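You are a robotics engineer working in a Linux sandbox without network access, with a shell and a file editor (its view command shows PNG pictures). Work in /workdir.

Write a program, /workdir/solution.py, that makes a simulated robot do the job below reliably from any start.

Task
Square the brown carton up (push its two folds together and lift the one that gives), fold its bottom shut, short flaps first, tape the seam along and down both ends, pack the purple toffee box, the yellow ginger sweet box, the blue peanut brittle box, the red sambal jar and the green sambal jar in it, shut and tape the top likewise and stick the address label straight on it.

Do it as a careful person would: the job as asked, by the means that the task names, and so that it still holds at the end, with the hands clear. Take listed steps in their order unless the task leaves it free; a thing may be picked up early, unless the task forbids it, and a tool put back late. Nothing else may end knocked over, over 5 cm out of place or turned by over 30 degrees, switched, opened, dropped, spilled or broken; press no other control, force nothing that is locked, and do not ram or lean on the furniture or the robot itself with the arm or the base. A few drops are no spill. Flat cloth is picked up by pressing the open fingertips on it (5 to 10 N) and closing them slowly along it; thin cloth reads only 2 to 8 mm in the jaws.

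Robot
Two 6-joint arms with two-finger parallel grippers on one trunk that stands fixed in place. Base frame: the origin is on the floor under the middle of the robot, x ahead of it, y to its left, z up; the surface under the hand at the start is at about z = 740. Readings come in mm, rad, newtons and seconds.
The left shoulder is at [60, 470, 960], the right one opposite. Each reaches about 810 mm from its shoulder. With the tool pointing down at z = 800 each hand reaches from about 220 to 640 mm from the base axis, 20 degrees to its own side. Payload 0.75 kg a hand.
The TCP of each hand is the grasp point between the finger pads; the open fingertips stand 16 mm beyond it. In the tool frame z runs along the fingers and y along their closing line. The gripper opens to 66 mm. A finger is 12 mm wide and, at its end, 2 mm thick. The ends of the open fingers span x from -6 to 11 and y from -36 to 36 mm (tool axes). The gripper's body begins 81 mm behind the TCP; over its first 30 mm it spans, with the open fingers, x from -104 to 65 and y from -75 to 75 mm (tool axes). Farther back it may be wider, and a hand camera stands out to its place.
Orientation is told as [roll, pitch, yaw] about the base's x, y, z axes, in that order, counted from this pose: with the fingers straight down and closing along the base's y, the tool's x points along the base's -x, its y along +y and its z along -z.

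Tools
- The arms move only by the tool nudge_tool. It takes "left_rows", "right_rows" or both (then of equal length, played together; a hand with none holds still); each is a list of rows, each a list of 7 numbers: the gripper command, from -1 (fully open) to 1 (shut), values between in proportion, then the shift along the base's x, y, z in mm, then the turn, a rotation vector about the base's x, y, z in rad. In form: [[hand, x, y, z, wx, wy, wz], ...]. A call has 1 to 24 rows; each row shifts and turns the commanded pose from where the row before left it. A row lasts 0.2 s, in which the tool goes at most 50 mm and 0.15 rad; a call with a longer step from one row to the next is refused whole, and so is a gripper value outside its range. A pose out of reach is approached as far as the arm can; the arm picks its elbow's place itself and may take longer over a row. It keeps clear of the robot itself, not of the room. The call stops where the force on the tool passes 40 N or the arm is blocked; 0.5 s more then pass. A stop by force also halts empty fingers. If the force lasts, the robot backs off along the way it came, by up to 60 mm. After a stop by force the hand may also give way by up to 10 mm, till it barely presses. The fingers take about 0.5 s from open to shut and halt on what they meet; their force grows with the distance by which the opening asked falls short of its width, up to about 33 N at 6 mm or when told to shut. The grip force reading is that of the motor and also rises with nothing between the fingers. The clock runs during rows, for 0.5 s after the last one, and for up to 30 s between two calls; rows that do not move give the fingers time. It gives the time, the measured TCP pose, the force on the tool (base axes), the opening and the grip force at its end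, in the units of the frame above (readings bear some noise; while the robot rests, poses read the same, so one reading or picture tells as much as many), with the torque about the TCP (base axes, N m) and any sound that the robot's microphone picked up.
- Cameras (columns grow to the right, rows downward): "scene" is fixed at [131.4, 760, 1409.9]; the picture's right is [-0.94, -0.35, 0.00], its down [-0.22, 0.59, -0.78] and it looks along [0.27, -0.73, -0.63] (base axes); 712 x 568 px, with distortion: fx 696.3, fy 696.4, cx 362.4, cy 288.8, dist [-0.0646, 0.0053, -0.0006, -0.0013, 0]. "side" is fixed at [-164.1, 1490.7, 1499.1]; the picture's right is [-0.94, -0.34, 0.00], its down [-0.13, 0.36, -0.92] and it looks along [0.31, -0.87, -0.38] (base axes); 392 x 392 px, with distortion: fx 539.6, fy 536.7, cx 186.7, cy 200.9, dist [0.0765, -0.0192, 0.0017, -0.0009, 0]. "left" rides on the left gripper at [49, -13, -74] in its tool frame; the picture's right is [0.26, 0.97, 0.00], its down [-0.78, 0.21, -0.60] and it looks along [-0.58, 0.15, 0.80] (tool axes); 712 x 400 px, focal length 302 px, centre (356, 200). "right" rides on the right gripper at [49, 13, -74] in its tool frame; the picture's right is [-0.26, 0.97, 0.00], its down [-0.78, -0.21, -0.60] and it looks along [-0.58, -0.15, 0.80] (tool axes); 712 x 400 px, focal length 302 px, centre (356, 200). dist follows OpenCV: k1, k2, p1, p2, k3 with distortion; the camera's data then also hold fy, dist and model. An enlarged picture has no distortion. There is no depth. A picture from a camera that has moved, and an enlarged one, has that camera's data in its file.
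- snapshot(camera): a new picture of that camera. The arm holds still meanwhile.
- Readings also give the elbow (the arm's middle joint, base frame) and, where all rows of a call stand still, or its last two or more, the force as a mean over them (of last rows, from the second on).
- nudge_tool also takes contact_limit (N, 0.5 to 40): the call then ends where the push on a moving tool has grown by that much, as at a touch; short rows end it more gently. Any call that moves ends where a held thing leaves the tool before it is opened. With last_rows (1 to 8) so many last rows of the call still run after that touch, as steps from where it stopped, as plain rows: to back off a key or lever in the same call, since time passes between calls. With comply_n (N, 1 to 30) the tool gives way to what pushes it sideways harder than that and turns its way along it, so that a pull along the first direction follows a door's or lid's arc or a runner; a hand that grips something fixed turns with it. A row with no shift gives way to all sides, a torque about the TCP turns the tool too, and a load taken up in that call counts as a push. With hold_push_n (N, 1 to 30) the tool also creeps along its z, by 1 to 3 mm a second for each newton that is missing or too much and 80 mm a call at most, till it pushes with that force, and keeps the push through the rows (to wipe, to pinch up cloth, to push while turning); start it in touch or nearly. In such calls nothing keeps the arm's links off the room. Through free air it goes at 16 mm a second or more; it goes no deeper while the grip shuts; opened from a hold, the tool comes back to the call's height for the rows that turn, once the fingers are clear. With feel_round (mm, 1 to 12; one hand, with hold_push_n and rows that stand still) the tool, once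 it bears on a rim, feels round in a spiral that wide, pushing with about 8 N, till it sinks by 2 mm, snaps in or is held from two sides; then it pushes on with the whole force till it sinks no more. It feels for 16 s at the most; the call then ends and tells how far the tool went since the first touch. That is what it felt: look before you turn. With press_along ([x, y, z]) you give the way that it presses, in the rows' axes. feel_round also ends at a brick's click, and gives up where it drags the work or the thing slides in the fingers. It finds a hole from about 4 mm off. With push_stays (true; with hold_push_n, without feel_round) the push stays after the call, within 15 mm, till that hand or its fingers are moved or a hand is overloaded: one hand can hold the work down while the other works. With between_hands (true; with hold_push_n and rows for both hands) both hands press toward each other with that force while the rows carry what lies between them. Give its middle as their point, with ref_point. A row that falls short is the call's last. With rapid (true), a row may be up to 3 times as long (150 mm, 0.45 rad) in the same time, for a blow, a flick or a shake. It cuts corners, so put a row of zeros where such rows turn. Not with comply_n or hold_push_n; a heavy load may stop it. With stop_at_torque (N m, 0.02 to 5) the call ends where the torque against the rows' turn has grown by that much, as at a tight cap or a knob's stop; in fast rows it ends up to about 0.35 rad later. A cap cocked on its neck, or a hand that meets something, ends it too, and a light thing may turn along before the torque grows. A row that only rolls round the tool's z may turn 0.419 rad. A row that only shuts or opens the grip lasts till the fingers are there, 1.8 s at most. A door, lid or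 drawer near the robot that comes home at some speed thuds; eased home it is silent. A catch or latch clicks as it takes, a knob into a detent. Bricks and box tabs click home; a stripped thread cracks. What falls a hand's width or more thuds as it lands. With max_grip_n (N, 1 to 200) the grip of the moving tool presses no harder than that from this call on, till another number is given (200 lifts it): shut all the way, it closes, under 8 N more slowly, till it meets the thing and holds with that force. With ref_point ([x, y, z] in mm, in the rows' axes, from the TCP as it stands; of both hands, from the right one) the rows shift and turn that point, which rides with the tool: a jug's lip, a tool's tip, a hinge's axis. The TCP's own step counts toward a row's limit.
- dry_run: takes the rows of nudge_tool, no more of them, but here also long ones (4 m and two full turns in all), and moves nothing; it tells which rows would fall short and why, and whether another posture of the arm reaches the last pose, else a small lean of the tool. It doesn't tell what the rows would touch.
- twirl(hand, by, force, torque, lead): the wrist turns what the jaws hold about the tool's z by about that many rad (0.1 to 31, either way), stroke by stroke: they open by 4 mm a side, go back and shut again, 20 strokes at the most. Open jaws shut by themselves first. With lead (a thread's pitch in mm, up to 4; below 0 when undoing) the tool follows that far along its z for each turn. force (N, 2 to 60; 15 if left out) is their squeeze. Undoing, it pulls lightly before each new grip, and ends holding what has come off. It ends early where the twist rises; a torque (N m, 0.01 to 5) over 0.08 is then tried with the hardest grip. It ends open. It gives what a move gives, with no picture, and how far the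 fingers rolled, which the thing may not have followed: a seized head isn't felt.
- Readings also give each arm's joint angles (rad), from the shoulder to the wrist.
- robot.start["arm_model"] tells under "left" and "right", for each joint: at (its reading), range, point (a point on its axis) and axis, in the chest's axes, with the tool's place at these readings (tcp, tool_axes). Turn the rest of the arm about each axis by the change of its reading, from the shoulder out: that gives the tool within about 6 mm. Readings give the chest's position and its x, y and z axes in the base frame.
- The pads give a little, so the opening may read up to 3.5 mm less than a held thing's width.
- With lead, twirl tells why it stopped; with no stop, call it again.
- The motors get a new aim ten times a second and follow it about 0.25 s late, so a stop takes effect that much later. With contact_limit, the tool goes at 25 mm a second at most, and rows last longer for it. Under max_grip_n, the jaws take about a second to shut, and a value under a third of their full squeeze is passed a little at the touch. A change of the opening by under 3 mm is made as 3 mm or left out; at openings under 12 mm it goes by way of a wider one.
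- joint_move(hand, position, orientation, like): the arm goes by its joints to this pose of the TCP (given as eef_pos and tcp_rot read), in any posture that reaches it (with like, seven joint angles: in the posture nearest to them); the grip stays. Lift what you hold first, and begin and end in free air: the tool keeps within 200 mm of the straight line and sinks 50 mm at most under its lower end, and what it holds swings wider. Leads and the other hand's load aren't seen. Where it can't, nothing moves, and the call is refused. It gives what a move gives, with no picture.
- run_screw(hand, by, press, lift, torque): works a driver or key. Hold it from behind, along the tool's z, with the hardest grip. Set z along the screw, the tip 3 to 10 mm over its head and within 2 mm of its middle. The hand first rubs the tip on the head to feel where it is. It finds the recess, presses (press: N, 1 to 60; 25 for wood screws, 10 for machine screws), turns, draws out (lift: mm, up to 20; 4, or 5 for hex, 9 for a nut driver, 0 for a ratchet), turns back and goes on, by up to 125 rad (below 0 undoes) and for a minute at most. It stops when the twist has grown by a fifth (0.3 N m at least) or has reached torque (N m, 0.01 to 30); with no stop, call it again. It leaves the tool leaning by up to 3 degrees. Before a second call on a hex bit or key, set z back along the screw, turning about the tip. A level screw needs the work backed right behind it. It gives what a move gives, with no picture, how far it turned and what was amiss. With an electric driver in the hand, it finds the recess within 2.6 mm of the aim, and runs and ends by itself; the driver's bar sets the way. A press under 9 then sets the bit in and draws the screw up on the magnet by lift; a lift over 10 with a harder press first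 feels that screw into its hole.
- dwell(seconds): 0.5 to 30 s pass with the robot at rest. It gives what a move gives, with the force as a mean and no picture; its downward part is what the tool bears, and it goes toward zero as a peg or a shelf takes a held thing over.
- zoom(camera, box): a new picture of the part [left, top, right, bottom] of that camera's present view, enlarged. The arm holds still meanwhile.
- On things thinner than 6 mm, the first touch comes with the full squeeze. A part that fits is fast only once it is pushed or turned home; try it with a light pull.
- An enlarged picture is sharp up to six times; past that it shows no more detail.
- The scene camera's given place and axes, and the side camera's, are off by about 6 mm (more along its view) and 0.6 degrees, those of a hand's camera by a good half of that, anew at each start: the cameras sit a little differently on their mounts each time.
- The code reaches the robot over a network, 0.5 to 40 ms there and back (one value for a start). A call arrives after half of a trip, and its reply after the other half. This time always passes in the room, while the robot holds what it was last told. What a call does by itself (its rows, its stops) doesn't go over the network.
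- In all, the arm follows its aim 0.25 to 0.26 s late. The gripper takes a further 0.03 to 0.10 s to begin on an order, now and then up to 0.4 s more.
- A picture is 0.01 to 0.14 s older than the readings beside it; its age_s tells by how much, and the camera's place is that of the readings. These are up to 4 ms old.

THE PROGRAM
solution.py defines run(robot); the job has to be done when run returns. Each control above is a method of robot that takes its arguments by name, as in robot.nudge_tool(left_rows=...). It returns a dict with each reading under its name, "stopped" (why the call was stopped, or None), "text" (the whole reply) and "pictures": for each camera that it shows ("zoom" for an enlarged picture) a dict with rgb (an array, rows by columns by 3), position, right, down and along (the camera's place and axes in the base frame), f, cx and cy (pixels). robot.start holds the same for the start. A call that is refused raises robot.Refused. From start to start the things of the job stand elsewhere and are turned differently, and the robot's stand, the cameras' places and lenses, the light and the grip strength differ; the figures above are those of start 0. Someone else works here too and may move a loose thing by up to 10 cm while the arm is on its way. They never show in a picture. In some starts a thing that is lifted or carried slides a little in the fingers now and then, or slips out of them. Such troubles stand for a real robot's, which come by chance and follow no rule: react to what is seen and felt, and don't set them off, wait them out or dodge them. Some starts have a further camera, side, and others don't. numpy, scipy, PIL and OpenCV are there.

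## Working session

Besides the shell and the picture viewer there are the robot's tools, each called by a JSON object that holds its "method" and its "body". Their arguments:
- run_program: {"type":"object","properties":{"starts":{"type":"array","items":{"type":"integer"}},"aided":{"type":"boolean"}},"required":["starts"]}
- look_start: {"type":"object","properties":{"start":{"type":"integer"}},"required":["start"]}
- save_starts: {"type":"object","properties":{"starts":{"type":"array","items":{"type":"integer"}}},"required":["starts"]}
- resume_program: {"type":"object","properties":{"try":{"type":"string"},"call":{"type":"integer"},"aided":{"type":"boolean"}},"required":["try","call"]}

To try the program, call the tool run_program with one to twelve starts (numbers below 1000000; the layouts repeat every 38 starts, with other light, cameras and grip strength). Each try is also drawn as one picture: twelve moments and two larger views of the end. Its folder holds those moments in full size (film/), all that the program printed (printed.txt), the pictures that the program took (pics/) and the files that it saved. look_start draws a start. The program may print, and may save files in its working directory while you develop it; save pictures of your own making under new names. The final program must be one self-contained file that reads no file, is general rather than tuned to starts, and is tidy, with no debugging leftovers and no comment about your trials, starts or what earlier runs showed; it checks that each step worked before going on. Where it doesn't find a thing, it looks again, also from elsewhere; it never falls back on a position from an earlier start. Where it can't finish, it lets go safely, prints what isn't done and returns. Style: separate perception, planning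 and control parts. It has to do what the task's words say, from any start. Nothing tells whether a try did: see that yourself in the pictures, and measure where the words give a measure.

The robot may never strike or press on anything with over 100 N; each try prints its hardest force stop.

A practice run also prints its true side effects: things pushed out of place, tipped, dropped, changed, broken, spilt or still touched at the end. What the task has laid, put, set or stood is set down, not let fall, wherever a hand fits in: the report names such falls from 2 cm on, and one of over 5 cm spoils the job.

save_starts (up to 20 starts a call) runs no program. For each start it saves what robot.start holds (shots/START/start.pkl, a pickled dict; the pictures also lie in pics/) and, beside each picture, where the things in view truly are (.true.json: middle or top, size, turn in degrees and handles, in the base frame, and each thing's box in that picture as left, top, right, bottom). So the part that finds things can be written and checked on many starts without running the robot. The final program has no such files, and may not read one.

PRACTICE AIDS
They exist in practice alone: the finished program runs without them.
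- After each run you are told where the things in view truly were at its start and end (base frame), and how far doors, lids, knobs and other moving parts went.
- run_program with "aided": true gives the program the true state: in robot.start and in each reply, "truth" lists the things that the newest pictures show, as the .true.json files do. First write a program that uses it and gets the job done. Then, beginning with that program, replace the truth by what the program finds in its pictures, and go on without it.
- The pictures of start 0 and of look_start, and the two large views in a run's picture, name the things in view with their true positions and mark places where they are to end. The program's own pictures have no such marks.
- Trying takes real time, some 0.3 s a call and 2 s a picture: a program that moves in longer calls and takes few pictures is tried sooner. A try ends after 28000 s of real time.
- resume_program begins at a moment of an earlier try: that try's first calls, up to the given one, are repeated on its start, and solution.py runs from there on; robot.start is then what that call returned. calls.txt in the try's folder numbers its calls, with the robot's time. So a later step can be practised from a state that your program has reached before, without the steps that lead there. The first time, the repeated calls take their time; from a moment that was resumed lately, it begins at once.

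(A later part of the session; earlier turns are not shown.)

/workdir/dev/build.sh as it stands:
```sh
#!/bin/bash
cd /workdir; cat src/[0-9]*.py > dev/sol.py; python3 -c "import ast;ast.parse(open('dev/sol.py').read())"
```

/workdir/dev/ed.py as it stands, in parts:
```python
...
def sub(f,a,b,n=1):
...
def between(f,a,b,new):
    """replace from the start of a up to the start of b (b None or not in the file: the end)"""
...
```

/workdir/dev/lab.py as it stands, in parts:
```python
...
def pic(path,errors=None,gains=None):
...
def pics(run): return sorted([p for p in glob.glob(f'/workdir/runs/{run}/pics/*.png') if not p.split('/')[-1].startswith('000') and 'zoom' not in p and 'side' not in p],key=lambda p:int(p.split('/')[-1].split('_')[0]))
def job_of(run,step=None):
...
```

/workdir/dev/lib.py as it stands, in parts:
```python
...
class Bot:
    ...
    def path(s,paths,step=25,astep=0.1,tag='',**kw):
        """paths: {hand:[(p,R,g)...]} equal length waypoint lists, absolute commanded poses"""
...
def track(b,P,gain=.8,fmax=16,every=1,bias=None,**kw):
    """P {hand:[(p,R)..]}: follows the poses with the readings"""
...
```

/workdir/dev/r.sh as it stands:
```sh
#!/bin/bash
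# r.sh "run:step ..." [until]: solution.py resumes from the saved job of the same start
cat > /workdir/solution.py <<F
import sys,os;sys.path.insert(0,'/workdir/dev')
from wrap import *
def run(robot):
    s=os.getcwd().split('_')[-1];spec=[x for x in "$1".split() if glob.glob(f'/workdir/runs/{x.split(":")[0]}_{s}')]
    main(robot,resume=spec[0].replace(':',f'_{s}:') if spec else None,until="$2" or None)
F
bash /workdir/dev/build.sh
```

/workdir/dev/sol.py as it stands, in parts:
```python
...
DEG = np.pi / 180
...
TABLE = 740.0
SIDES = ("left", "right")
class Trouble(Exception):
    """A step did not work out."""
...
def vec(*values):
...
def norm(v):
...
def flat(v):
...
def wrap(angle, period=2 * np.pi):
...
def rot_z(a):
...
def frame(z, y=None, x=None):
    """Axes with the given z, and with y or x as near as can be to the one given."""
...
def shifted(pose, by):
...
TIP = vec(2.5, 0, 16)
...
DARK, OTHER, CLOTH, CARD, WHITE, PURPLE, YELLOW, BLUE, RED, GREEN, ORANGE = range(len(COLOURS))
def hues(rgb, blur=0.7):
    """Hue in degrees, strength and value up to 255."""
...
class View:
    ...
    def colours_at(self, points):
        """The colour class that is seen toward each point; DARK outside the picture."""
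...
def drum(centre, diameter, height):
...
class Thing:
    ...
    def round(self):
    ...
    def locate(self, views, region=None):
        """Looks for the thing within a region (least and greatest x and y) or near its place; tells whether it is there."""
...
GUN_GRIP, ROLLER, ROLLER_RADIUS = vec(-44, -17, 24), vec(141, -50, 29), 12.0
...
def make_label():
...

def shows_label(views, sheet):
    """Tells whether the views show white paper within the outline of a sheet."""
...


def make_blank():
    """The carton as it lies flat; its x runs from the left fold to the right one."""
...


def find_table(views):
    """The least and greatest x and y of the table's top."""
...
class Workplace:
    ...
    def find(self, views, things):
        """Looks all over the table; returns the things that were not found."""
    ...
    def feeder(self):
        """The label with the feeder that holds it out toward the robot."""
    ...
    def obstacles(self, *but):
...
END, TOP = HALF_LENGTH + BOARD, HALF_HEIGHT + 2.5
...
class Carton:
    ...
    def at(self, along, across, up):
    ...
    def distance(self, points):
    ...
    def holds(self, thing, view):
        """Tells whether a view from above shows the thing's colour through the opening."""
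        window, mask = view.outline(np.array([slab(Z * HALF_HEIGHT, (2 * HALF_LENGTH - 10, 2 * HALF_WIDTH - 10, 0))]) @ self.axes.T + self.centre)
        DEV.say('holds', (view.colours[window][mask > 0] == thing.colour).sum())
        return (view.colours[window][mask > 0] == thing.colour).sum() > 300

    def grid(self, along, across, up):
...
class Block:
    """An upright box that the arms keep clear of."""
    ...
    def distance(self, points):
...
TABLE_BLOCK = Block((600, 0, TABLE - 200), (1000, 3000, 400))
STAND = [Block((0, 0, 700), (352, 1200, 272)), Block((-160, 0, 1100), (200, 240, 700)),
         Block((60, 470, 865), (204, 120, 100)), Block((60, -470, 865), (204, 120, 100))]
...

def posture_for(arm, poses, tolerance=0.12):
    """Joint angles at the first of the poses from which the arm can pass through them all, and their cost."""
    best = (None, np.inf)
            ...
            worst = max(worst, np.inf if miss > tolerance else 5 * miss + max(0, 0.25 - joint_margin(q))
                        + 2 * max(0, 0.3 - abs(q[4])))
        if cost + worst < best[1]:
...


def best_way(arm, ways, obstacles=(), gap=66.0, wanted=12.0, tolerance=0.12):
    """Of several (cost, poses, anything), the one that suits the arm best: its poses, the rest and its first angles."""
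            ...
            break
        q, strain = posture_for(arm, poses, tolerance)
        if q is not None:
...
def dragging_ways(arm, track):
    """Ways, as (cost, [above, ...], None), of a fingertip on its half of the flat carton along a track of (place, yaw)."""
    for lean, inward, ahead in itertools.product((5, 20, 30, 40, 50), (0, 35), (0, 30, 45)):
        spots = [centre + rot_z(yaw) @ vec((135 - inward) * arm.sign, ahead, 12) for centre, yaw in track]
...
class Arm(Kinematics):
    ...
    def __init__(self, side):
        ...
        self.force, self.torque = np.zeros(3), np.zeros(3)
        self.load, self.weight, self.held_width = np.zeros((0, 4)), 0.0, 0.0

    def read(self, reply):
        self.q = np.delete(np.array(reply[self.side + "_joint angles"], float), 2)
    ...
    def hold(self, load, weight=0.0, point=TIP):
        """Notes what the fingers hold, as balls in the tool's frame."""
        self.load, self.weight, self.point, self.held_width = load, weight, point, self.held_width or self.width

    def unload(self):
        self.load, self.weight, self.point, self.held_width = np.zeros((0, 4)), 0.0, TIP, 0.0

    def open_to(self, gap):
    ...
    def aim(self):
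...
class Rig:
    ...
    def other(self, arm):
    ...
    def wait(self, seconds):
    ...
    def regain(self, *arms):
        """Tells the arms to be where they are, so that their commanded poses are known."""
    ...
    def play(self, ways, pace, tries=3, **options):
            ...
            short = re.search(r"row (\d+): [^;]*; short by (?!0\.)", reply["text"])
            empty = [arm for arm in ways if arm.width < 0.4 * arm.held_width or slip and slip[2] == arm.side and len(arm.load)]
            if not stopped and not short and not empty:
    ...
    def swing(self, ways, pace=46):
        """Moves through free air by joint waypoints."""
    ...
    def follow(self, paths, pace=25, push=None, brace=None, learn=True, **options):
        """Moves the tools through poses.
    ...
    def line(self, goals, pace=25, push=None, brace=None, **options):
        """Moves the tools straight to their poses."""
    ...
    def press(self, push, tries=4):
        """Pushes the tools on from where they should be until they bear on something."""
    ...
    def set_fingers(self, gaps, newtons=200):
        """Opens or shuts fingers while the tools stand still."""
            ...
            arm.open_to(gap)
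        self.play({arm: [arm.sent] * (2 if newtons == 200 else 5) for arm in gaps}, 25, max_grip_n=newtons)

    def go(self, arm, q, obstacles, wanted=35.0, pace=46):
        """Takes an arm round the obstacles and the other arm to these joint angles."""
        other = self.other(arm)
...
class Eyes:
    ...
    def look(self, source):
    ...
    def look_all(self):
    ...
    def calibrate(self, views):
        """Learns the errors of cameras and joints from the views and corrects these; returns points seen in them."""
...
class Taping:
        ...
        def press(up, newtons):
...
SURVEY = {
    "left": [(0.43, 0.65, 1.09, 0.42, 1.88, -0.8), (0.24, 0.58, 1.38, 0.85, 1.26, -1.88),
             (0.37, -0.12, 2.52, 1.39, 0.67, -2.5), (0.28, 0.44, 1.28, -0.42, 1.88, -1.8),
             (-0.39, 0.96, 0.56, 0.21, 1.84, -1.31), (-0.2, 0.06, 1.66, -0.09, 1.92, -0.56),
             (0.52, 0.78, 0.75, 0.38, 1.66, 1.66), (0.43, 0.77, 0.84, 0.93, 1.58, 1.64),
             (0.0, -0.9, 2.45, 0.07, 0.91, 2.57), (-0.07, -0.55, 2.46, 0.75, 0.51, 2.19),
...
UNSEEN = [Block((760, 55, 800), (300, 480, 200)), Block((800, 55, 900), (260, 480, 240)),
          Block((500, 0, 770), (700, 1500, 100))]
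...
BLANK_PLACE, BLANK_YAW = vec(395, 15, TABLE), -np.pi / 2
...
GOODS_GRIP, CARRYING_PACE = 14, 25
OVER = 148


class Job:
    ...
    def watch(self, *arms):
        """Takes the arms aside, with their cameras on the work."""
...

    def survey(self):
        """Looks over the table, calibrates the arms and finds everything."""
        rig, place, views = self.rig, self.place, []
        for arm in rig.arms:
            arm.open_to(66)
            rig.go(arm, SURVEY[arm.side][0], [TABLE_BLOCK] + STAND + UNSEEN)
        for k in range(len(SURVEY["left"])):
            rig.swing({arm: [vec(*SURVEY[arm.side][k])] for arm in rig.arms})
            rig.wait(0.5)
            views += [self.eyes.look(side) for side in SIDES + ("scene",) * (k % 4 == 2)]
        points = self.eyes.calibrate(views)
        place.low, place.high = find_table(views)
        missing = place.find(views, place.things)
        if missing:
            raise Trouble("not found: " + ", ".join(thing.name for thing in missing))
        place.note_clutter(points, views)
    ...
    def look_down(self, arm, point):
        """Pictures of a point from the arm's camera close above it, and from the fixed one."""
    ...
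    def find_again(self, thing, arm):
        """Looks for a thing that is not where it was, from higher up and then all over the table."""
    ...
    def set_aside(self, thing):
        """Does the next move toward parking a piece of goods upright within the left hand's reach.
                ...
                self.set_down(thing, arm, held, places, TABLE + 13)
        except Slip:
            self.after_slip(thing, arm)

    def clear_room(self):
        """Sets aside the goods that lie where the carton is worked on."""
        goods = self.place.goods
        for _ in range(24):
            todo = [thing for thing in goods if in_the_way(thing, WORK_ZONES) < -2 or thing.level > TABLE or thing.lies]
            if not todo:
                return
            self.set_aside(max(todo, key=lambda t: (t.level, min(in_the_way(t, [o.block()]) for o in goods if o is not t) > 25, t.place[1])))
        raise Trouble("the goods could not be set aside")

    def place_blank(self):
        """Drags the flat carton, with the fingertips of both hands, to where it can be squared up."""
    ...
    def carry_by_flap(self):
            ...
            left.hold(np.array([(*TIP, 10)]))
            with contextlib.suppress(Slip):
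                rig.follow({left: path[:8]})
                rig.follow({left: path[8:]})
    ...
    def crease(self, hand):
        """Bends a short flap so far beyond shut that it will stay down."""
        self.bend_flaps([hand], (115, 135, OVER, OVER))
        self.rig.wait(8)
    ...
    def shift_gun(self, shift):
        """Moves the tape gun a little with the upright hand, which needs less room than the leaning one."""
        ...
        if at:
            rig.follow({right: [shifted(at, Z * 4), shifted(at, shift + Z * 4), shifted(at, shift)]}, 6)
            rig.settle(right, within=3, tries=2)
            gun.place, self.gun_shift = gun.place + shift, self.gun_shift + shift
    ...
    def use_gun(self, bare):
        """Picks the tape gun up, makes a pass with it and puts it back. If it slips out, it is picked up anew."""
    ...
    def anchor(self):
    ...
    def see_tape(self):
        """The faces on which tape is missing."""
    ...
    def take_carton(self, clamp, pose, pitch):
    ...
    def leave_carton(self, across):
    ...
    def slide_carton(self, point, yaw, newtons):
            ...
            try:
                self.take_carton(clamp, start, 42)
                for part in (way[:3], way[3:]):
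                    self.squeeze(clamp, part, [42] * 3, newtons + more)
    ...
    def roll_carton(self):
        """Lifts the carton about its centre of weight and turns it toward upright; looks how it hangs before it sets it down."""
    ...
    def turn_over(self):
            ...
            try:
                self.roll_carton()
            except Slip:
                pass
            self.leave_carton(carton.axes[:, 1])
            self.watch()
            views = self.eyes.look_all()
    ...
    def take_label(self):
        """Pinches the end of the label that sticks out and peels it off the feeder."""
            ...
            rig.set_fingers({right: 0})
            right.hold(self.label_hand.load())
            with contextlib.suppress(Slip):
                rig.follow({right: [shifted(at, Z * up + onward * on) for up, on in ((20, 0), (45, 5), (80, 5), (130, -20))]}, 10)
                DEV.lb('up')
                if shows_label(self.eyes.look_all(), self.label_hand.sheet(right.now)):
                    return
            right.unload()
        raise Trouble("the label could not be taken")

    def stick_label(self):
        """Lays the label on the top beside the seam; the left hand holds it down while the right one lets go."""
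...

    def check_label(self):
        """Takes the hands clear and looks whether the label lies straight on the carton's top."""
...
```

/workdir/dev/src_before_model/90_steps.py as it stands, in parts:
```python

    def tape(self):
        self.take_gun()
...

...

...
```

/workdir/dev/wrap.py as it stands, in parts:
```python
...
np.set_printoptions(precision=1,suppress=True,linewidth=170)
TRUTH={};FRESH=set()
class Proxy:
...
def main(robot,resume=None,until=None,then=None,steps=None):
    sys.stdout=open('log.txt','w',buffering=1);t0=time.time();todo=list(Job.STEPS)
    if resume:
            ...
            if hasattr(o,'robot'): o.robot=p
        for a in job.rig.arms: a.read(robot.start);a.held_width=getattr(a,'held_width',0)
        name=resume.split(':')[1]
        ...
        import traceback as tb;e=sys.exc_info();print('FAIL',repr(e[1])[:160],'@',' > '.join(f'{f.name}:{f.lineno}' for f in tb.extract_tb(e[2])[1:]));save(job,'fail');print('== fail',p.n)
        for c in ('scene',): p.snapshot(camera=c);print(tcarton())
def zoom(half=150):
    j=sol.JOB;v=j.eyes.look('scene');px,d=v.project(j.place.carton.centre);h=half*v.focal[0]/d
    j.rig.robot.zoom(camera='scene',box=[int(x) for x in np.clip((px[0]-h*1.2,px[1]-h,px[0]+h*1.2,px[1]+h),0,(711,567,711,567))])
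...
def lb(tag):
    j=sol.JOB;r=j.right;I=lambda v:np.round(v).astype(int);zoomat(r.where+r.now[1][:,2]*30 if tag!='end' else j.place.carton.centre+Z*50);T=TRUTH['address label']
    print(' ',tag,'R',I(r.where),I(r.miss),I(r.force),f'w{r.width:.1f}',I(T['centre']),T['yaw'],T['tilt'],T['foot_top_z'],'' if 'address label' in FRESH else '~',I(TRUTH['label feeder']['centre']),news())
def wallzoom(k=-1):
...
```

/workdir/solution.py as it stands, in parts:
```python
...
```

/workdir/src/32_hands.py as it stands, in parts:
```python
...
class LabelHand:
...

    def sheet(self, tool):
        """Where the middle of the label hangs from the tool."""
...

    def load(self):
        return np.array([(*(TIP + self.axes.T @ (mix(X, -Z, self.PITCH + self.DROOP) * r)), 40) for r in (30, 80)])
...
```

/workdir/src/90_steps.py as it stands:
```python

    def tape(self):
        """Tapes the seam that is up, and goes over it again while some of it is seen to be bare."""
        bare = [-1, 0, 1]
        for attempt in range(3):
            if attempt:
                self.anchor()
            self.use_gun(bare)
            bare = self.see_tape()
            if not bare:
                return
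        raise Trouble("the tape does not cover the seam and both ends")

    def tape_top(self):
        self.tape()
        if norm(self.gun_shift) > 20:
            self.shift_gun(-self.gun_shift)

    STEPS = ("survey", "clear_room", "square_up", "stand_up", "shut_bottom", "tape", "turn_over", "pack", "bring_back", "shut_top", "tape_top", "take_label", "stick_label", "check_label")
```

```bash
cd /workdir/dev; cat ed.py; cat > /tmp/e.py <<'E'
from ed import *
# singular wrist
sub('30','def posture_for(arm, poses, tolerance=0.12):\n    """Joint angles at the first of the poses from which the arm can pass through them all, and their cost."""',
 'def posture_for(arm, poses, tolerance=0.12, bend=0.3):\n    """Joint angles at the first of the poses from which the arm can pass through them all, and their cost.\n\n    The wrist should stay bent by `bend`: when it is straight, forces are read badly.\n    """')
sub('30','2 * max(0, 0.3 - abs(q[4])))','2 * max(0, bend - abs(q[4])))')
sub('30','wanted=12.0, tolerance=0.12):','wanted=12.0, tolerance=0.12, bend=0.3):')
sub('30','posture_for(arm, poses, tolerance)','posture_for(arm, poses, tolerance, bend)')
sub('30','itertools.product((5, 20, 30, 40, 50), (0, 35)','itertools.product((-10, 5, 20, 30, 40, 50), (0, 35)')
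between('50','    def place_blank(self):',None,'''    def clear_gun(self):
        """Shifts the tape gun if it lies where the flat carton or the hand at its right fold will be."""
        for _ in range(4):
            shift = way_out_for_gun(self.place)
            if norm(shift) < 15:
                return
            self.shift_gun(shift)
        raise Trouble("the tape gun could not be moved out of the way")

    def place_blank(self):
        """Brings the flat carton to where it can be squared up."""
        blank = self.place.blank
        for _ in range(5):
            self.watch()
            if not blank.locate(self.eyes.look_all()):
                self.find_again(blank, self.right)
            yaw = BLANK_YAW + wrap(blank.yaw - BLANK_YAW, np.pi)
            if norm(blank.place - BLANK_PLACE) < 20 and abs(yaw - BLANK_YAW) < 5 * DEG:
                return
            with contextlib.suppress(Touch):
                self.drag_blank([(blank.place + (BLANK_PLACE - blank.place) * t, yaw + (BLANK_YAW - yaw) * t ** 2)
                                 for t in np.linspace(0, 1, 7)])
            self.rig.line({arm: shifted(arm.aim, Z * 80) for arm in self.rig.arms})
        raise Trouble("the flat carton could not be put in place")

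    def drag_blank(self, track):
        """Drags the flat carton along a track with the fingertips of both hands."""
        rig, paths = self.rig, {}
        for arm in rig.arms:
            (_, *paths[arm]), _, q = best_way(arm, dragging_ways(arm, track), STAND, 0, 20, bend=0.5)
            arm.open_to(0)
            rig.go(arm, q, self.place.obstacles(), 20)
        rig.line({arm: shifted(paths[arm][0], Z * 8) for arm in rig.arms})
        push = {arm: (-Z, 10) for arm in rig.arms}
        rig.follow({arm: paths[arm][:1] for arm in rig.arms})
        rig.press(push)
        for part in (slice(1, 3), slice(3, 5), slice(5, 7), slice(6, 7)):
            rig.follow({arm: paths[arm][part] for arm in rig.arms}, 15, push)
        self.place.blank.place, self.place.blank.yaw = track[-1]
''')
sub('50','''        """Sets aside the goods that lie where the carton is worked on."""
        goods = self.place.goods
''','''        """Sets aside what lies where the carton is worked on."""
        goods = self.place.goods
''')
sub('50','''            if not todo:
                return
            self.set_aside(max''','''            if not todo:
                return self.clear_gun()
            self.set_aside(max''')
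sub('50','''    def survey(self):
        """Looks over the table, calibrates the arms and finds everything."""
        rig, place, views = self.rig, self.place, []
        for arm in rig.arms:
            arm.open_to(66)
            rig.go(arm, SURVEY[arm.side][0], [TABLE_BLOCK] + STAND + UNSEEN)
        for k in range(len(SURVEY["left"])):
            rig.swing({arm: [vec(*SURVEY[arm.side][k])] for arm in rig.arms})
            rig.wait(0.5)
            views += [self.eyes.look(side) for side in SIDES + ("scene",) * (k % 4 == 2)]
        points = self.eyes.calibrate(views)
        place.low, place.high = find_table(views)
        missing = place.find(views, place.things)
        if missing:
''','''    def sweep(self, order):
        """Pictures from the postures of the survey."""
        views = []
        for k in order:
            self.rig.swing({arm: [vec(*SURVEY[arm.side][k])] for arm in self.rig.arms})
            self.rig.wait(0.5)
            views += [self.eyes.look(side) for side in SIDES + ("scene",) * (k % 4 == 2)]
        return views

    def survey(self):
        """Looks over the table, calibrates the arms and finds everything."""
        place, order = self.place, range(len(SURVEY["left"]))
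        for arm in self.rig.arms:
            arm.open_to(66)
            self.rig.go(arm, SURVEY[arm.side][0], [TABLE_BLOCK] + STAND + UNSEEN)
        views = self.sweep(order)
        points = self.eyes.calibrate(views)
        place.low, place.high = find_table(views)
        missing = place.find(views, place.things)
        if missing:
            missing = place.find(self.sweep(reversed(order)), missing)
        if missing:
''')
sub('50','OVER = 148\n','CREASE_ANGLE = 148\n');sub('54','OVER, OVER','CREASE_ANGLE, CREASE_ANGLE')
sub('54','''            with contextlib.suppress(Slip):
                rig.follow({left: path[:8]})''','''            with contextlib.suppress(Slip, Touch):
                rig.follow({left: path[:8]})''')
sub('58','''            except Slip:
                pass
            self.leave_carton(start''','''            except (Slip, Touch):
                pass
            self.leave_carton(start''')
sub('58','''            try:
                self.roll_carton()
            except Slip:
                pass
''','''            with contextlib.suppress(Slip, Touch):
                self.roll_carton()
''')
sub('58','''            try:
                self.take_carton(clamp, start, 42)''','''            with contextlib.suppress(Slip, Touch):
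                self.take_carton(clamp, start, 42)''')
sub('58','''            except (Slip, Touch):
                pass
''','')
# gun
open('../src/32_hands.py','a').write('''

FOLD_ZONE = Block((395, 0, TABLE), (310, 520, 400))


def way_out_for_gun(place):
    """The least shift that takes the tape gun away from the flat carton's right fold and not against anything else."""
    gun = place.gun
    points = np.vstack([*gun.layers[0][0], drum(ROLLER, 2 * ROLLER_RADIUS, 48)]) @ rot_z(gun.yaw).T + gun.place
    others = [other for other in (place.feeder(), place.clutter) if other is not None]

    def cost(shift):
        room = min(other.distance(points + shift).min() for other in others)
        return norm(shift) + 3 * max(0, -FOLD_ZONE.distance(points + shift).min()) + 10 * max(0, 15 - room) * shift.any()

    return min((vec(x, y, 0) for x in range(-40, 41, 20) for y in range(0, -200, -10)), key=cost)
''')
sub('56','''            rig.follow({right: [shifted(at, Z * 4), shifted(at, shift + Z * 4), shifted(at, shift)]}, 6)
''','''            rig.follow({right: [shifted(at, shift * share + Z * 4) for share in (0, 0.5, 1)] + [shifted(at, shift)]}, 6)
''')
# holds
sub('24','''        DEV.say('holds', (view.colours[window][mask > 0] == thing.colour).sum())
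        return (view.colours[window][mask > 0] == thing.colour).sum() > 300
''','''        colours = view.colours[window][mask > 0]
        seen = colours == thing.colour
        if thing.colour == YELLOW and CARD in colours:
            hue, strength, value = (part[window][mask > 0] for part in hues(view.rgb))
            seen |= (hue > np.median(hue[colours == CARD]) + 5) & (hue < 68) & (strength > 150) & (value > 60)
        DEV.say('holds', seen.sum())
        return seen.sum() > 300
''')
sub('24','''shows the thing's colour through the opening."""''','''shows the thing's colour through the opening.

        In the brown light within, yellow is told only by its hue against that of the card.
        """''')
# label
between('22','def shows_label(','def make_blank(','''def lies_in_feeder(label, views):
    """Tells whether most of the views show white paper where the label lay."""
    sheet = np.stack(np.meshgrid(np.linspace(-34, 34, 18), np.linspace(-52, 52, 27), label.size[2]), -1) @ rot_z(label.yaw).T + label.place
    DEV.say('feeder', [round(np.mean(view.colours_at(sheet) == WHITE), 2) for view in views])
    return np.median([np.mean(view.colours_at(sheet) == WHITE) for view in views]) > 0.4


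''')
between('32','    def sheet(self, tool):','    def load(self):','')
sub('40','arm.width < 0.4 * arm.held_width or','arm.width < 0.4 * arm.held_width - 0.5 or')
sub('40','''        self.load, self.weight, self.held_width = np.zeros((0, 4)), 0.0, 0.0

''','''        self.load, self.weight, self.held_width, self.source = np.zeros((0, 4)), 0.0, 0.0, None

''')
sub('40','''as balls in the tool's frame."""
        self.load, self.weight, self.point, self.held_width = load, weight, point, self.held_width or self.width
''','''as balls in the tool's frame, and where they took it."""
        self.load, self.weight, self.point = load, weight, point
        self.held_width, self.source = self.held_width or self.width, self.source or self.aim
''')
sub('40','''self.point, self.held_width = np.zeros((0, 4)), 0.0, TIP, 0.0
''','''self.point, self.held_width, self.source = np.zeros((0, 4)), 0.0, TIP, 0.0, None
''')
sub('62','''                if shows_label(self.eyes.look_all(), self.label_hand.sheet(right.now)):
''','''                if not lies_in_feeder(label, self.eyes.look_all()):
''')
between('62','    def check_label(self):',None,'''    def label(self):
        """Sticks the label on, and looks whether it lies straight on the carton's top."""
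        for _ in range(2):
            self.take_label()
            self.stick_label()
            self.watch(self.left)
            carton, stuck = self.place.carton, make_label()
            stuck.place, stuck.yaw = carton.at(0, -42, TOP), carton.yaw + np.pi / 2
            stuck.level = stuck.place[2] - stuck.size[2]
            found = stuck.locate(self.look_down(self.right, stuck.place), (carton.centre[:2] - 110, carton.centre[:2] + 110))
            DEV.say('stuck', found, stuck.found, (stuck.place - carton.centre) @ carton.axes, wrap(stuck.yaw - carton.yaw, np.pi / 2) / DEG)
            self.watch()
            DEV.lb('end')
            if found and abs(wrap(stuck.yaw - carton.yaw, np.pi / 2)) < 10 * DEG:
                return
            if found or not lies_in_feeder(self.place.label, self.look_down(self.right, self.place.label.place + Z * 75)):
                break
        raise Trouble("the label is not seen to lie straight on the carton")
''')
open('../src/90_steps.py','w').write('''
    def tape(self):
        """Tapes the seam that is up, and goes over it again while some of it is seen to be bare."""
        bare = [-1, 0, 1]
        for attempt in range(3):
            if attempt:
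                self.anchor()
            self.use_gun(bare)
            bare = self.see_tape()
            if not bare:
                return
        raise Trouble("the tape does not cover the seam and both ends")

    def tape_top(self):
        """Tapes the top, and takes the tape gun back to its own place if it had to be shifted."""
        self.tape()
        for _ in range(3):
            if norm(self.gun_shift) > 20:
                self.shift_gun(-self.gun_shift)

    def give_up(self):
        """Puts what the hands hold back where they took it, and takes them clear."""
        rig = self.rig
        for arm in rig.arms:
            with contextlib.suppress(Trouble):
                rig.regain(arm)
                if arm.source:
                    rig.line({arm: shifted(arm.aim, Z * 60)}, 15)
                    way = [(0, [shifted(arm.source, Z * 70), arm.source], None)]
                    rig.go(arm, best_way(arm, way)[2], self.place.obstacles(), 10, CARRYING_PACE)
                    rig.line({arm: arm.source}, 10)
                    arm.unload()
                    rig.set_fingers({arm: 66})
                rig.line({arm: shifted(arm.aim, Z * 70 - arm.aim[1][:, 2] * 30)}, 15)
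        if self.work is not None:
            self.watch()


STEPS = [(Job.survey, "find the things"),
         (Job.clear_room, "clear the place of work"),
         (Job.square_up, "square the carton up"),
         (Job.stand_up, "stand it bottom up"),
         (Job.shut_bottom, "fold the bottom shut"),
         (Job.tape, "tape the bottom"),
         (Job.turn_over, "turn the carton over"),
         (Job.pack, "pack the goods"),
         (Job.bring_back, "bring the carton within reach of both hands"),
         (Job.shut_top, "fold the top shut"),
         (Job.tape_top, "tape the top"),
         (Job.label, "stick the label on")]


def run(robot):
    job = Job(robot)
    for k, (step, _) in enumerate(STEPS):
        try:
            step(job)
        except Exception as trouble:
            print("Stopped:", trouble)
            print("Not done:", "; ".join(words for _, words in STEPS[k:]))
            with contextlib.suppress(Trouble, robot.Refused):
                job.give_up()
            return
    print("The carton is packed, taped and labelled.")
''')
sub('./wrap.py','todo=list(Job.STEPS)','todo=[f.__name__ for f,_ in STEPS]')
sub('./wrap.py',"a.held_width=getattr(a,'held_width',0)","a.held_width=getattr(a,'held_width',0);a.source=getattr(a,'source',None)")
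sub('./wrap.py',"print(tcarton())\n","print(tcarton())\n        if GIVEUP: job.give_up();print('gave up')\n")
sub('./wrap.py',"TRUTH={};","GIVEUP=True;TRUTH={};")
E
PYTHONPATH=.:$PYTHONPATH python3 /tmp/e.py && bash build.sh && cat > ta.py <<'E'
from lab import *
sol.DEV=sys.modules['wrap']
for d in sorted(glob.glob('/workdir/runs/11[0-4]_start*/st_survey.pkl')):
    try: j,n,T=pickle.load(open(d,'rb'))
    except Exception as e: continue
    if 'red tape gun' in T and j.place.gun.place is not None: print(d.split('/')[-2],j.place.gun.place[:2].round(),way_out_for_gun(j.place),end=' | ')
print()
for s in (49,38,57,73):
  run=f'114_start{s}';j,n,T=job_of(run,'turn_over');P=pics(run);snaps=[l.split() for l in open(f'../runs/{run}/calls.txt') if 'snapshot' in l]
  e=job_of(run,'pack' if s!=49 else 'fail')[1]
  V=[pic(p,j.eyes.errors,j.eyes.gains) for p,s_ in zip(P,snaps) if n<int(s_[0])<=e and p.endswith('left.png')]
  c=j.place.carton
  V=[v for v in V if norm(flat(v.place-c.centre))<190]
  for v in V[2:5]: c.holds(j.place.piece['yellow'],v)
E
python3 ta.py | tr '\n' ' '
```

```text
import glob
def _f(f): return f if '/' in f else glob.glob(f'/workdir/src/{f}*.py')[0]
def sub(f,a,b,n=1):
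    f=_f(f);s=open(f).read()
    if a not in s: return print('!! NOT FOUND',f,a[:70])
    open(f,'w').write(s.replace(a,b) if n==0 else s.replace(a,b,n))
def between(f,a,b,new):
    """replace from the start of a up to the start of b (b None or not in the file: the end)"""
    f=_f(f);s=open(f).read()
    if a not in s: open('/tmp/lost.txt','w').write(new);return print('!! NOT FOUND (text in /tmp/lost.txt)',f,a[:70])
    i=s.index(a);k=s.find(b,i+1) if b else -1
    if b and k<0: print('!! end not found, replaced to the end of',f)
    open(f,'w').write(s[:i]+new+(s[k:] if k>=0 else ''))
111_start45 [ 483. -551.] [0. 0. 0.] | 111_start47 [ 357. -429.] [0. 0. 0.] | 111_start49 [ 480. -544.] [0. 0. 0.] | 111_start51 [ 366. -562.] [0. 0. 0.] | 111_start73 [ 425. -240.] [   0. -100.    0.] | 111_start74 [ 450. -419.] [0. 0. 0.] | 114_start38 [ 382. -467.] [0. 0. 0.] | 114_start49 [ 480. -545.] [0. 0. 0.] | 114_start51 [ 366. -562.] [0. 0. 0.] | 114_start57 [ 476. -504.] [0. 0. 0.] | 114_start73 [ 426. -240.] [   0. -100.    0.] | 114_start74 [ 450. -419.] [0. 0. 0.] |     holds 138    holds 62    holds 2731    holds 183    holds 115    holds 3306    holds 30    holds 39    holds 3452    holds 177    holds 122    holds 3353 
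```

```bash
cd /workdir; bash dev/r.sh "114:tape_top"
```

```text
(no output)
```

{"method": "resume_program", "body": {"try": "114_start57", "call": 714, "aided": true}}

```text
start 57: the program ran to its end; ended at 1034 s after 57 calls; force stops 0; side effects: none; picture: runs/115_start57/film.png
truly, at the start (base frame, mm): brown carton middle [441.0, -87.0, 742.0], turned -94.0 degrees; purple toffee box middle [570.0, 316.0, 756.0], turned -124.0 degrees; brown carton inside top [396.0, -84.0, 828.0], turned -94.0 degrees; yellow ginger sweet box middle [499.0, 149.0, 755.0], turned -17.0 degrees; blue peanut brittle box middle [615.0, 86.0, 757.0], turned -154.0 degrees; red sambal jar middle [367.0, 102.0, 770.0], turned 13.0 degrees; green sambal jar middle [440.0, 253.0, 770.0], turned -59.0 degrees; address label middle [729.0, -443.0, 815.0], turned -57.0 degrees; brown carton left bottom flap middle [354.0, -45.0, 749.0], turned to 0.0 degrees (shut 90.0, open 0.0); brown carton left wall middle [443.0, -52.0, 749.0], turned to 2.0 degrees (shut 90.0, open 0.0); brown carton front bottom flap middle [347.0, -80.0, 742.0], turned to 0.0 degrees (shut 90.0, open 0.0); brown carton back bottom flap middle [335.0, -250.0, 752.0], turned to 0.0 degrees (shut 90.0, open 0.0); brown carton right bottom flap middle [337.0, -285.0, 745.0], turned to -0.0 degrees (shut 90.0, open 0.0); brown carton back wall middle [429.0, -256.0, 752.0], turned to 178.0 degrees (shut 90.0, open 0.0); brown carton left top flap middle [533.0, -58.0, 749.0], turned to 0.0 degrees (shut 90.0, open 0.0); brown carton right wall middle [426.0, -292.0, 745.0], turned to 2.0 degrees (shut 90.0, open 0.0)
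truly, at the end (base frame, mm): brown carton middle [357.0, -162.0, 792.0], turned 143.0 degrees; purple toffee box middle [426.0, -57.0, 763.0], turned -36.0 degrees; brown carton inside top [409.0, -93.0, 748.0], turned 143.0 degrees; yellow ginger sweet box middle [422.0, -46.0, 794.0], turned -35.0 degrees; blue peanut brittle box middle [378.0, -124.0, 765.0], turned -36.0 degrees; red sambal jar middle [366.0, 3.0, 777.0], turned -96.0 degrees; green sambal jar middle [311.0, -79.0, 777.0], turned 25.0 degrees; address label middle [384.0, -126.0, 845.0], turned 53.0 degrees; red tape gun middle [481.0, -513.0, 769.0], turned 15.0 degrees; brown carton front top flap middle [383.0, -128.0, 843.0], turned to 90.1 degrees (shut 90.0, open 0.0); brown carton left top flap middle [469.0, -140.0, 839.0], turned to 89.8 degrees (shut 90.0, open 0.0); brown carton left wall middle [504.0, -165.0, 792.0], turned to 87.8 degrees (shut 90.0, open 0.0); brown carton back top flap middle [431.0, -54.0, 843.0], turned to 90.0 degrees (shut 90.0, open 0.0); brown carton right top flap middle [345.0, -42.0, 839.0], turned to 89.8 degrees (shut 90.0, open 0.0); brown carton front bottom flap middle [383.0, -128.0, 742.0], turned to 90.0 degrees (shut 90.0, open 0.0); brown carton left bottom flap middle [469.0, -140.0, 745.0], turned to 89.7 degrees (shut 90.0, open 0.0)
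truly, parts that move: brown carton left bottom flap turns from 90 (shut) to 0 (open) degrees: 0 at the start, 0 to 149.2 on the way, 89.7 at the end; brown carton left wall turns from 90 (shut) to 0 (open) degrees: 2 at the start, 2 to 135 on the way, 87.8 at the end; brown carton front bottom flap turns from 90 (shut) to 0 (open) degrees: 0 at the start, 0 to 90.4 on the way, 90 at the end; brown carton back bottom flap turns from 90 (shut) to 0 (open) degrees: 0 at the start, -2.2 to 90.3 on the way, 90 at the end; brown carton right bottom flap turns from 90 (shut) to 0 (open) degrees: -0 at the start, -0 to 147.5 on the way, 89.7 at the end; brown carton back wall turns from 90 (shut) to 0 (open) degrees: 178 at the start, 45 to 178 on the way, 92.2 at the end; brown carton left top flap turns from 90 (shut) to 0 (open) degrees: 0 at the start, 0 to 144.7 on the way, 89.8 at the end; brown carton right wall turns from 90 (shut) to 0 (open) degrees: 2 at the start, 2 to 135 on the way, 87.8 at the end
```

{"method": "resume_program", "body": {"try": "114_start73", "call": 714, "aided": true}}

```text
start 73: the program ran to its end; ended at 1066 s after 86 calls; force stops 2, the hardest at 44 N; side effects: paket label is still touched; picture: runs/116_start73/film.png
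truly, at the start (base frame, mm): brown carton middle [376.0, 137.0, 742.0], turned -72.0 degrees; purple toffee box middle [494.0, 465.0, 756.0], turned 24.0 degrees; brown carton inside top [333.0, 123.0, 828.0], turned -72.0 degrees; yellow ginger sweet box middle [463.0, 353.0, 755.0], turned -132.0 degrees; blue peanut brittle box middle [612.0, 131.0, 757.0], turned 93.0 degrees; red sambal jar middle [340.0, 405.0, 770.0], turned -91.0 degrees; green sambal jar middle [613.0, 355.0, 770.0], turned 176.0 degrees; address label middle [673.0, -199.0, 815.0], turned -107.0 degrees; brown carton back bottom flap middle [339.0, -54.0, 752.0], turned to 0.0 degrees (shut 90.0, open 0.0); brown carton back wall middle [428.0, -24.0, 752.0], turned to 178.0 degrees (shut 90.0, open 0.0); brown carton right bottom flap middle [354.0, -86.0, 745.0], turned to -0.0 degrees (shut 90.0, open 0.0); brown carton back top flap middle [518.0, 5.0, 752.0], turned to 0.0 degrees (shut 90.0, open 0.0); brown carton front bottom flap middle [287.0, 108.0, 742.0], turned to 0.0 degrees (shut 90.0, open 0.0); brown carton left bottom flap middle [279.0, 143.0, 749.0], turned to 0.0 degrees (shut 90.0, open 0.0); red tape gun middle [431.0, -238.0, 769.0], turned 23.0 degrees; brown carton left wall middle [365.0, 170.0, 749.0], turned to 2.0 degrees (shut 90.0, open 0.0)
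truly, at the end (base frame, mm): brown carton middle [311.0, -98.0, 792.0], turned 142.0 degrees; purple toffee box middle [384.0, 6.0, 763.0], turned 144.0 degrees; brown carton inside top [365.0, -30.0, 748.0], turned 142.0 degrees; yellow ginger sweet box middle [378.0, 20.0, 794.0], turned -35.0 degrees; blue peanut brittle box middle [337.0, -62.0, 765.0], turned 144.0 degrees; red sambal jar middle [324.0, 67.0, 777.0], turned -80.0 degrees; green sambal jar middle [269.0, -12.0, 777.0], turned -85.0 degrees; address label middle [424.0, 384.0, 1015.0], turned 86.0 degrees; red tape gun middle [459.0, -263.0, 769.0], turned 24.0 degrees; brown carton left top flap middle [424.0, -77.0, 839.0], turned to 89.9 degrees (shut 90.0, open 0.0); brown carton front top flap middle [338.0, -64.0, 843.0], turned to 90.2 degrees (shut 90.0, open 0.0); brown carton left wall middle [459.0, -103.0, 792.0], turned to 87.9 degrees (shut 90.0, open 0.0); brown carton right top flap middle [301.0, 22.0, 839.0], turned to 89.9 degrees (shut 90.0, open 0.0); brown carton back top flap middle [387.0, 8.0, 843.0], turned to 90.2 degrees (shut 90.0, open 0.0); brown carton back wall middle [414.0, 42.0, 792.0], turned to 92.1 degrees (shut 90.0, open 0.0)
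truly, parts that move: brown carton back bottom flap turns from 90 (shut) to 0 (open) degrees: 0 at the start, -2.4 to 90.3 on the way, 90 at the end; brown carton back wall turns from 90 (shut) to 0 (open) degrees: 178 at the start, 45 to 178 on the way, 92.1 at the end; brown carton right bottom flap turns from 90 (shut) to 0 (open) degrees: -0 at the start, -0 to 149.9 on the way, 89.7 at the end; brown carton back top flap turns from 90 (shut) to 0 (open) degrees: 0 at the start, -1.1 to 90.3 on the way, 90.2 at the end; brown carton front bottom flap turns from 90 (shut) to 0 (open) degrees: 0 at the start, 0 to 90.3 on the way, 90 at the end; brown carton left bottom flap turns from 90 (shut) to 0 (open) degrees: 0 at the start, 0 to 150.1 on the way, 89.7 at the end; brown carton left wall turns from 90 (shut) to 0 (open) degrees: 2 at the start, 2 to 135 on the way, 87.9 at the end; brown carton left top flap turns from 90 (shut) to 0 (open) degrees: 0 at the start, 0 to 145.2 on the way, 89.9 at the end
```

```bash
cd /workdir; cut -c1-220 runs/115_start57/log.txt; echo; cut -c1-220 runs/116_start73/log.txt; ls runs/116_start73/pics | tr '\n' ' '
```

```text
   label [ 724.2 -443.2  740. ] -57.18 (np.float64(17860.0), np.float64(0.990505346191901))
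  up R [ 670 -477  947] [-1 -2  1] [ 3 -1 -1] w0.0 [ 700 -457  916] -57.0 47 [877.0, 956.0]  [ 751 -429  777]  rip rip rip rip rip rip rip, rip rip rip, rip rip rip rip rip snap rip rip rip rip rip rip rip rip rip rip, r
   feeder [np.float64(0.08), np.float64(0.0), np.float64(0.0)]
   M[401 -91 794] yaw-37 cor90 up[90 90 90 90] lo[90 90 90 90] sh0.98 | T[357, -163, 792] 143/90 w88,88~ B 90 90~ 90~ 90~ T 90 90~ 90~ 90~
  flat R [ 410 -149  858] [ 0 -1 -5] [-5 -2  6] w0.2 [ 381 -124  856] 53.0 1 [845.0, 867.0]  [ 751 -429  777] 
   stuck True (np.float64(19316.0), np.float64(0.9843801757509242)) [  2.3 -41.7 -22. ] -0.09
  end R [ 339 -417 1058] [ 0  0 -2] [ 1  0 -1] w66.0 [ 384 -126  845] 53.0 0 [845.0, 846.0]  [ 751 -429  777] 
== label call 771 sim 1034 real 150 T[357, -162, 792] 143/90 w88,88~ B 90 90~ 90 90~ T 90 90 90 90

   label [ 668.8 -207.2  740. ] 76.57 (np.float64(16972.0), np.float64(0.9921432912973837))
   label [ 680.1 -240.   740. ] 64.07 (np.float64(6274.0), np.float64(0.7965163500266746))
   label [ 657.5 -275.7  740. ] 53.05 (np.float64(10962.0), np.float64(0.7589205349181278))
   label [ 699.1 -429.5  740. ] 140.8 (np.float64(323.0), np.float64(0.5500681198044631))
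  up R [ 658 -480  943] [0 1 5] [ 3 -1 -1] w0.0 [ 655 -447  916] 152.0 132 [874.0, 958.0]  [ 703 -209  777]  rip rip rip rip rip, rip rip rip, rip rip rip, rip rip rip rip rip snap rip rip rip rip rip, rip rip rip rip, r
   feeder [np.float64(0.0), np.float64(0.17), np.float64(0.28)]
   M[355 -31 794] yaw-40 cor90 up[90 90 90 90] lo[90 90 90 90] sh0.99 | T[311, -98, 792] 142/90 w88~,88~ B 90~ 90~ 90~ 90~ T 90~ 90 90~ 90
  flat R [362 -92 855] [-2  1 -1] [ 0 -1  0] w0.0 [326 -95 858] -122.0 174 [844.0, 871.0]  [ 703 -209  777] 
   stuck False (np.float64(0.0), np.float64(0.0)) [  0. -42.  53.] 0.0
  end R [ 339 -417 1058] [-3  0 -1] [1 1 0] w65.7 [ 421  380 1014] 86.0 92 [952.0, 1076.0]  [ 703 -209  777] 
   feeder [np.float64(0.0), np.float64(0.0)]
FAIL Trouble('the label is not seen to lie straight on the carton') @ label:2587
== fail 793
T[311, -98, 792] 142/90 w88,88~ B 90~ 90~ 90~ 90~ T 90~ 90 90~ 90
gave up
766_right.json 766_right.png 770_right.json 770_right.png 771_scene.json 771_scene.png 781_right.json 781_right.png 782_scene.json 782_scene.png 785_right.json 785_right.png 786_scene.json 786_scene.png 789_right.json 789_right.png 790_scene.json 790_scene.png 798_scene.json 798_scene.png 799_zoom.json 799_zoom.png 800_scene.json 800_scene.png 801_left.json 801_left.png 802_right.json 802_right.png 803_scene.json 803_scene.png 804_left.json 804_left.png 805_right.json 805_right.png 810_scene.json 810_scene.png 811_zoom.json 811_zoom.png 837_right.json 837_right.png 838_scene.json 838_scene.png 840_scene.json 840_scene.png 841_zoom.json 841_zoom.png 844_right.json 844_right.png 845_scene.json 845_scene.png 846_scene.json 846_scene.png 
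```

```bash
cd /workdir; python3 - <<'E'
import cv2,numpy as np
d='runs/116_start73/pics/'
N=['766_right','770_right','771_scene','781_right','782_scene','785_right','789_right','799_zoom','802_right']
V=[cv2.putText(cv2.resize(cv2.imread(d+n+'.png'),(500,330)),n,(5,20),0,.6,(0,255,255),2) for n in N]
cv2.imwrite('dev/v.png',np.vstack([np.hstack(V[i:i+3]) for i in (0,3,6)]))
E
sed -n 712,735p runs/116_start73/calls.txt | tr '\n' ';'; grep -E "^  (up|  label)| label" runs/114_start73/log.txt | cut -c1-120
```

```text
712 949.0 s snapshot;713 949.1 s snapshot;714 949.1 s snapshot;715 952.0 s nudge_tool;716 953.6 s nudge_tool;717 954.6 s dwell;718 954.7 s snapshot;719 954.7 s snapshot;720 958.9 s nudge_tool;721 959.6 s nudge_tool;722 961.0 s nudge_tool;723 961.7 s nudge_tool;724 962.9 s nudge_tool;725 967.0 s nudge_tool;726 967.8 s joint_move;727 971.3 s nudge_tool;728 972.3 s dwell;729 972.3 s snapshot;730 972.4 s snapshot;731 974.1 s nudge_tool;732 975.1 s dwell;733 975.1 s snapshot;734 975.2 s snapshot;735 976.7 s nudge_tool;   label [ 665.2 -202.2  740. ] 72.49 (np.float64(17437.0), np.float64(0.9966562830166232))
   label [ 668.6 -207.2  740. ] 76.5 (np.float64(16910.0), np.float64(0.9917946731742776))
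   label [ 678.4 -238.8  740. ] 63.79 (np.float64(6566.0), np.float64(0.7932155050069594))
   label [ 663.6 -259.   740. ] 67.87 (np.float64(11217.0), np.float64(0.8286790773080992))
   label [ 657.1 -312.2  740. ] -13.43 (np.float64(13633.0), np.float64(0.750178836396887))
  up R [ 641 -377  945] [1 1 3] [ 1  0 -2] w0.0 [ 649 -319  740] -13.0 0 [740.0, 741.0]  [ 702 -210  777] 
   label [ 643.  -323.4  740. ] -23.51 (np.float64(10642.0), np.float64(0.6844170040059324))
  up R [ 618 -385  944] [-1  2  4] [ 1  0 -2] w0.0 [ 649 -319  740] -13.0 0 [740.0, 741.0]  [ 702 -210  777] 
FAIL Trouble('the label could not be taken') @ take_label:2490
```

View /workdir/dev/v.png

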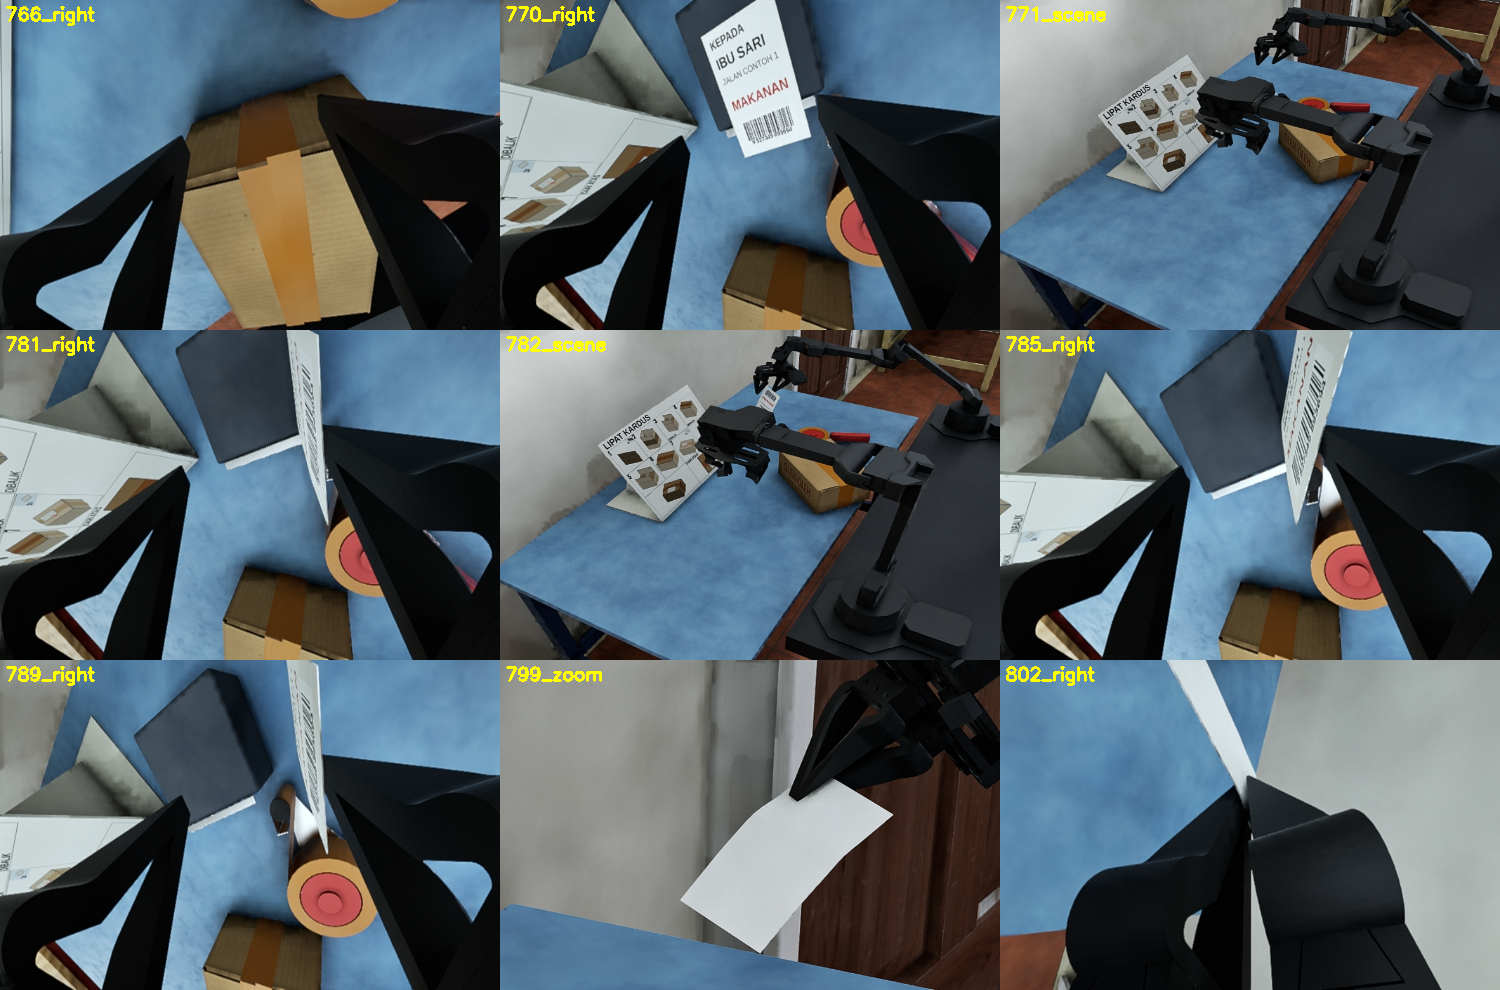

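```bash
cd /workdir/dev; cat > /tmp/e.py <<'E'
from ed import *
sub('40','''25, max_grip_n=newtons)
''','''25, max_grip_n=newtons)
        if 0 in gaps.values():
            self.wait(0.5)
''')
between('62','            right.hold(self.label_hand.load())','        raise Trouble("the label could not be taken")','''            rig.follow({right: [shifted(at, Z * up + onward * on) for up, on in ((20, 0), (45, 5), (80, 5), (130, -20))]}, 10)
            DEV.lb('up')
            if not lies_in_feeder(label, self.eyes.look_all()):
                right.hold(self.label_hand.load())
                right.source = at
                return
''')
sub('./wrap.py',"I(TRUTH['label feeder']['centre']),news())","I(TRUTH['label feeder']['centre']))")
E
PYTHONPATH=.:$PYTHONPATH python3 /tmp/e.py; cat > final.py <<'E'
"""writes the self-contained program without the DEV lines"""
import re,glob,ast,sys
s=''.join(open(f).read() for f in sorted(glob.glob('/workdir/src/[0-9]*.py')))
s=''.join(l for l in s.splitlines(True) if not l.strip().startswith('DEV.'))
assert 'DEV' not in s;ast.parse(s);open(sys.argv[1] if len(sys.argv)>1 else '/workdir/solution.py','w').write(s);print(len(s.splitlines()),'lines')
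E
python3 final.py /tmp/f.py; python3 -m pyflakes /tmp/f.py 2>&1 | head; cd ..; bash dev/r.sh ""
```

```text
2617 lines
python3.13: No module named pyflakes
```

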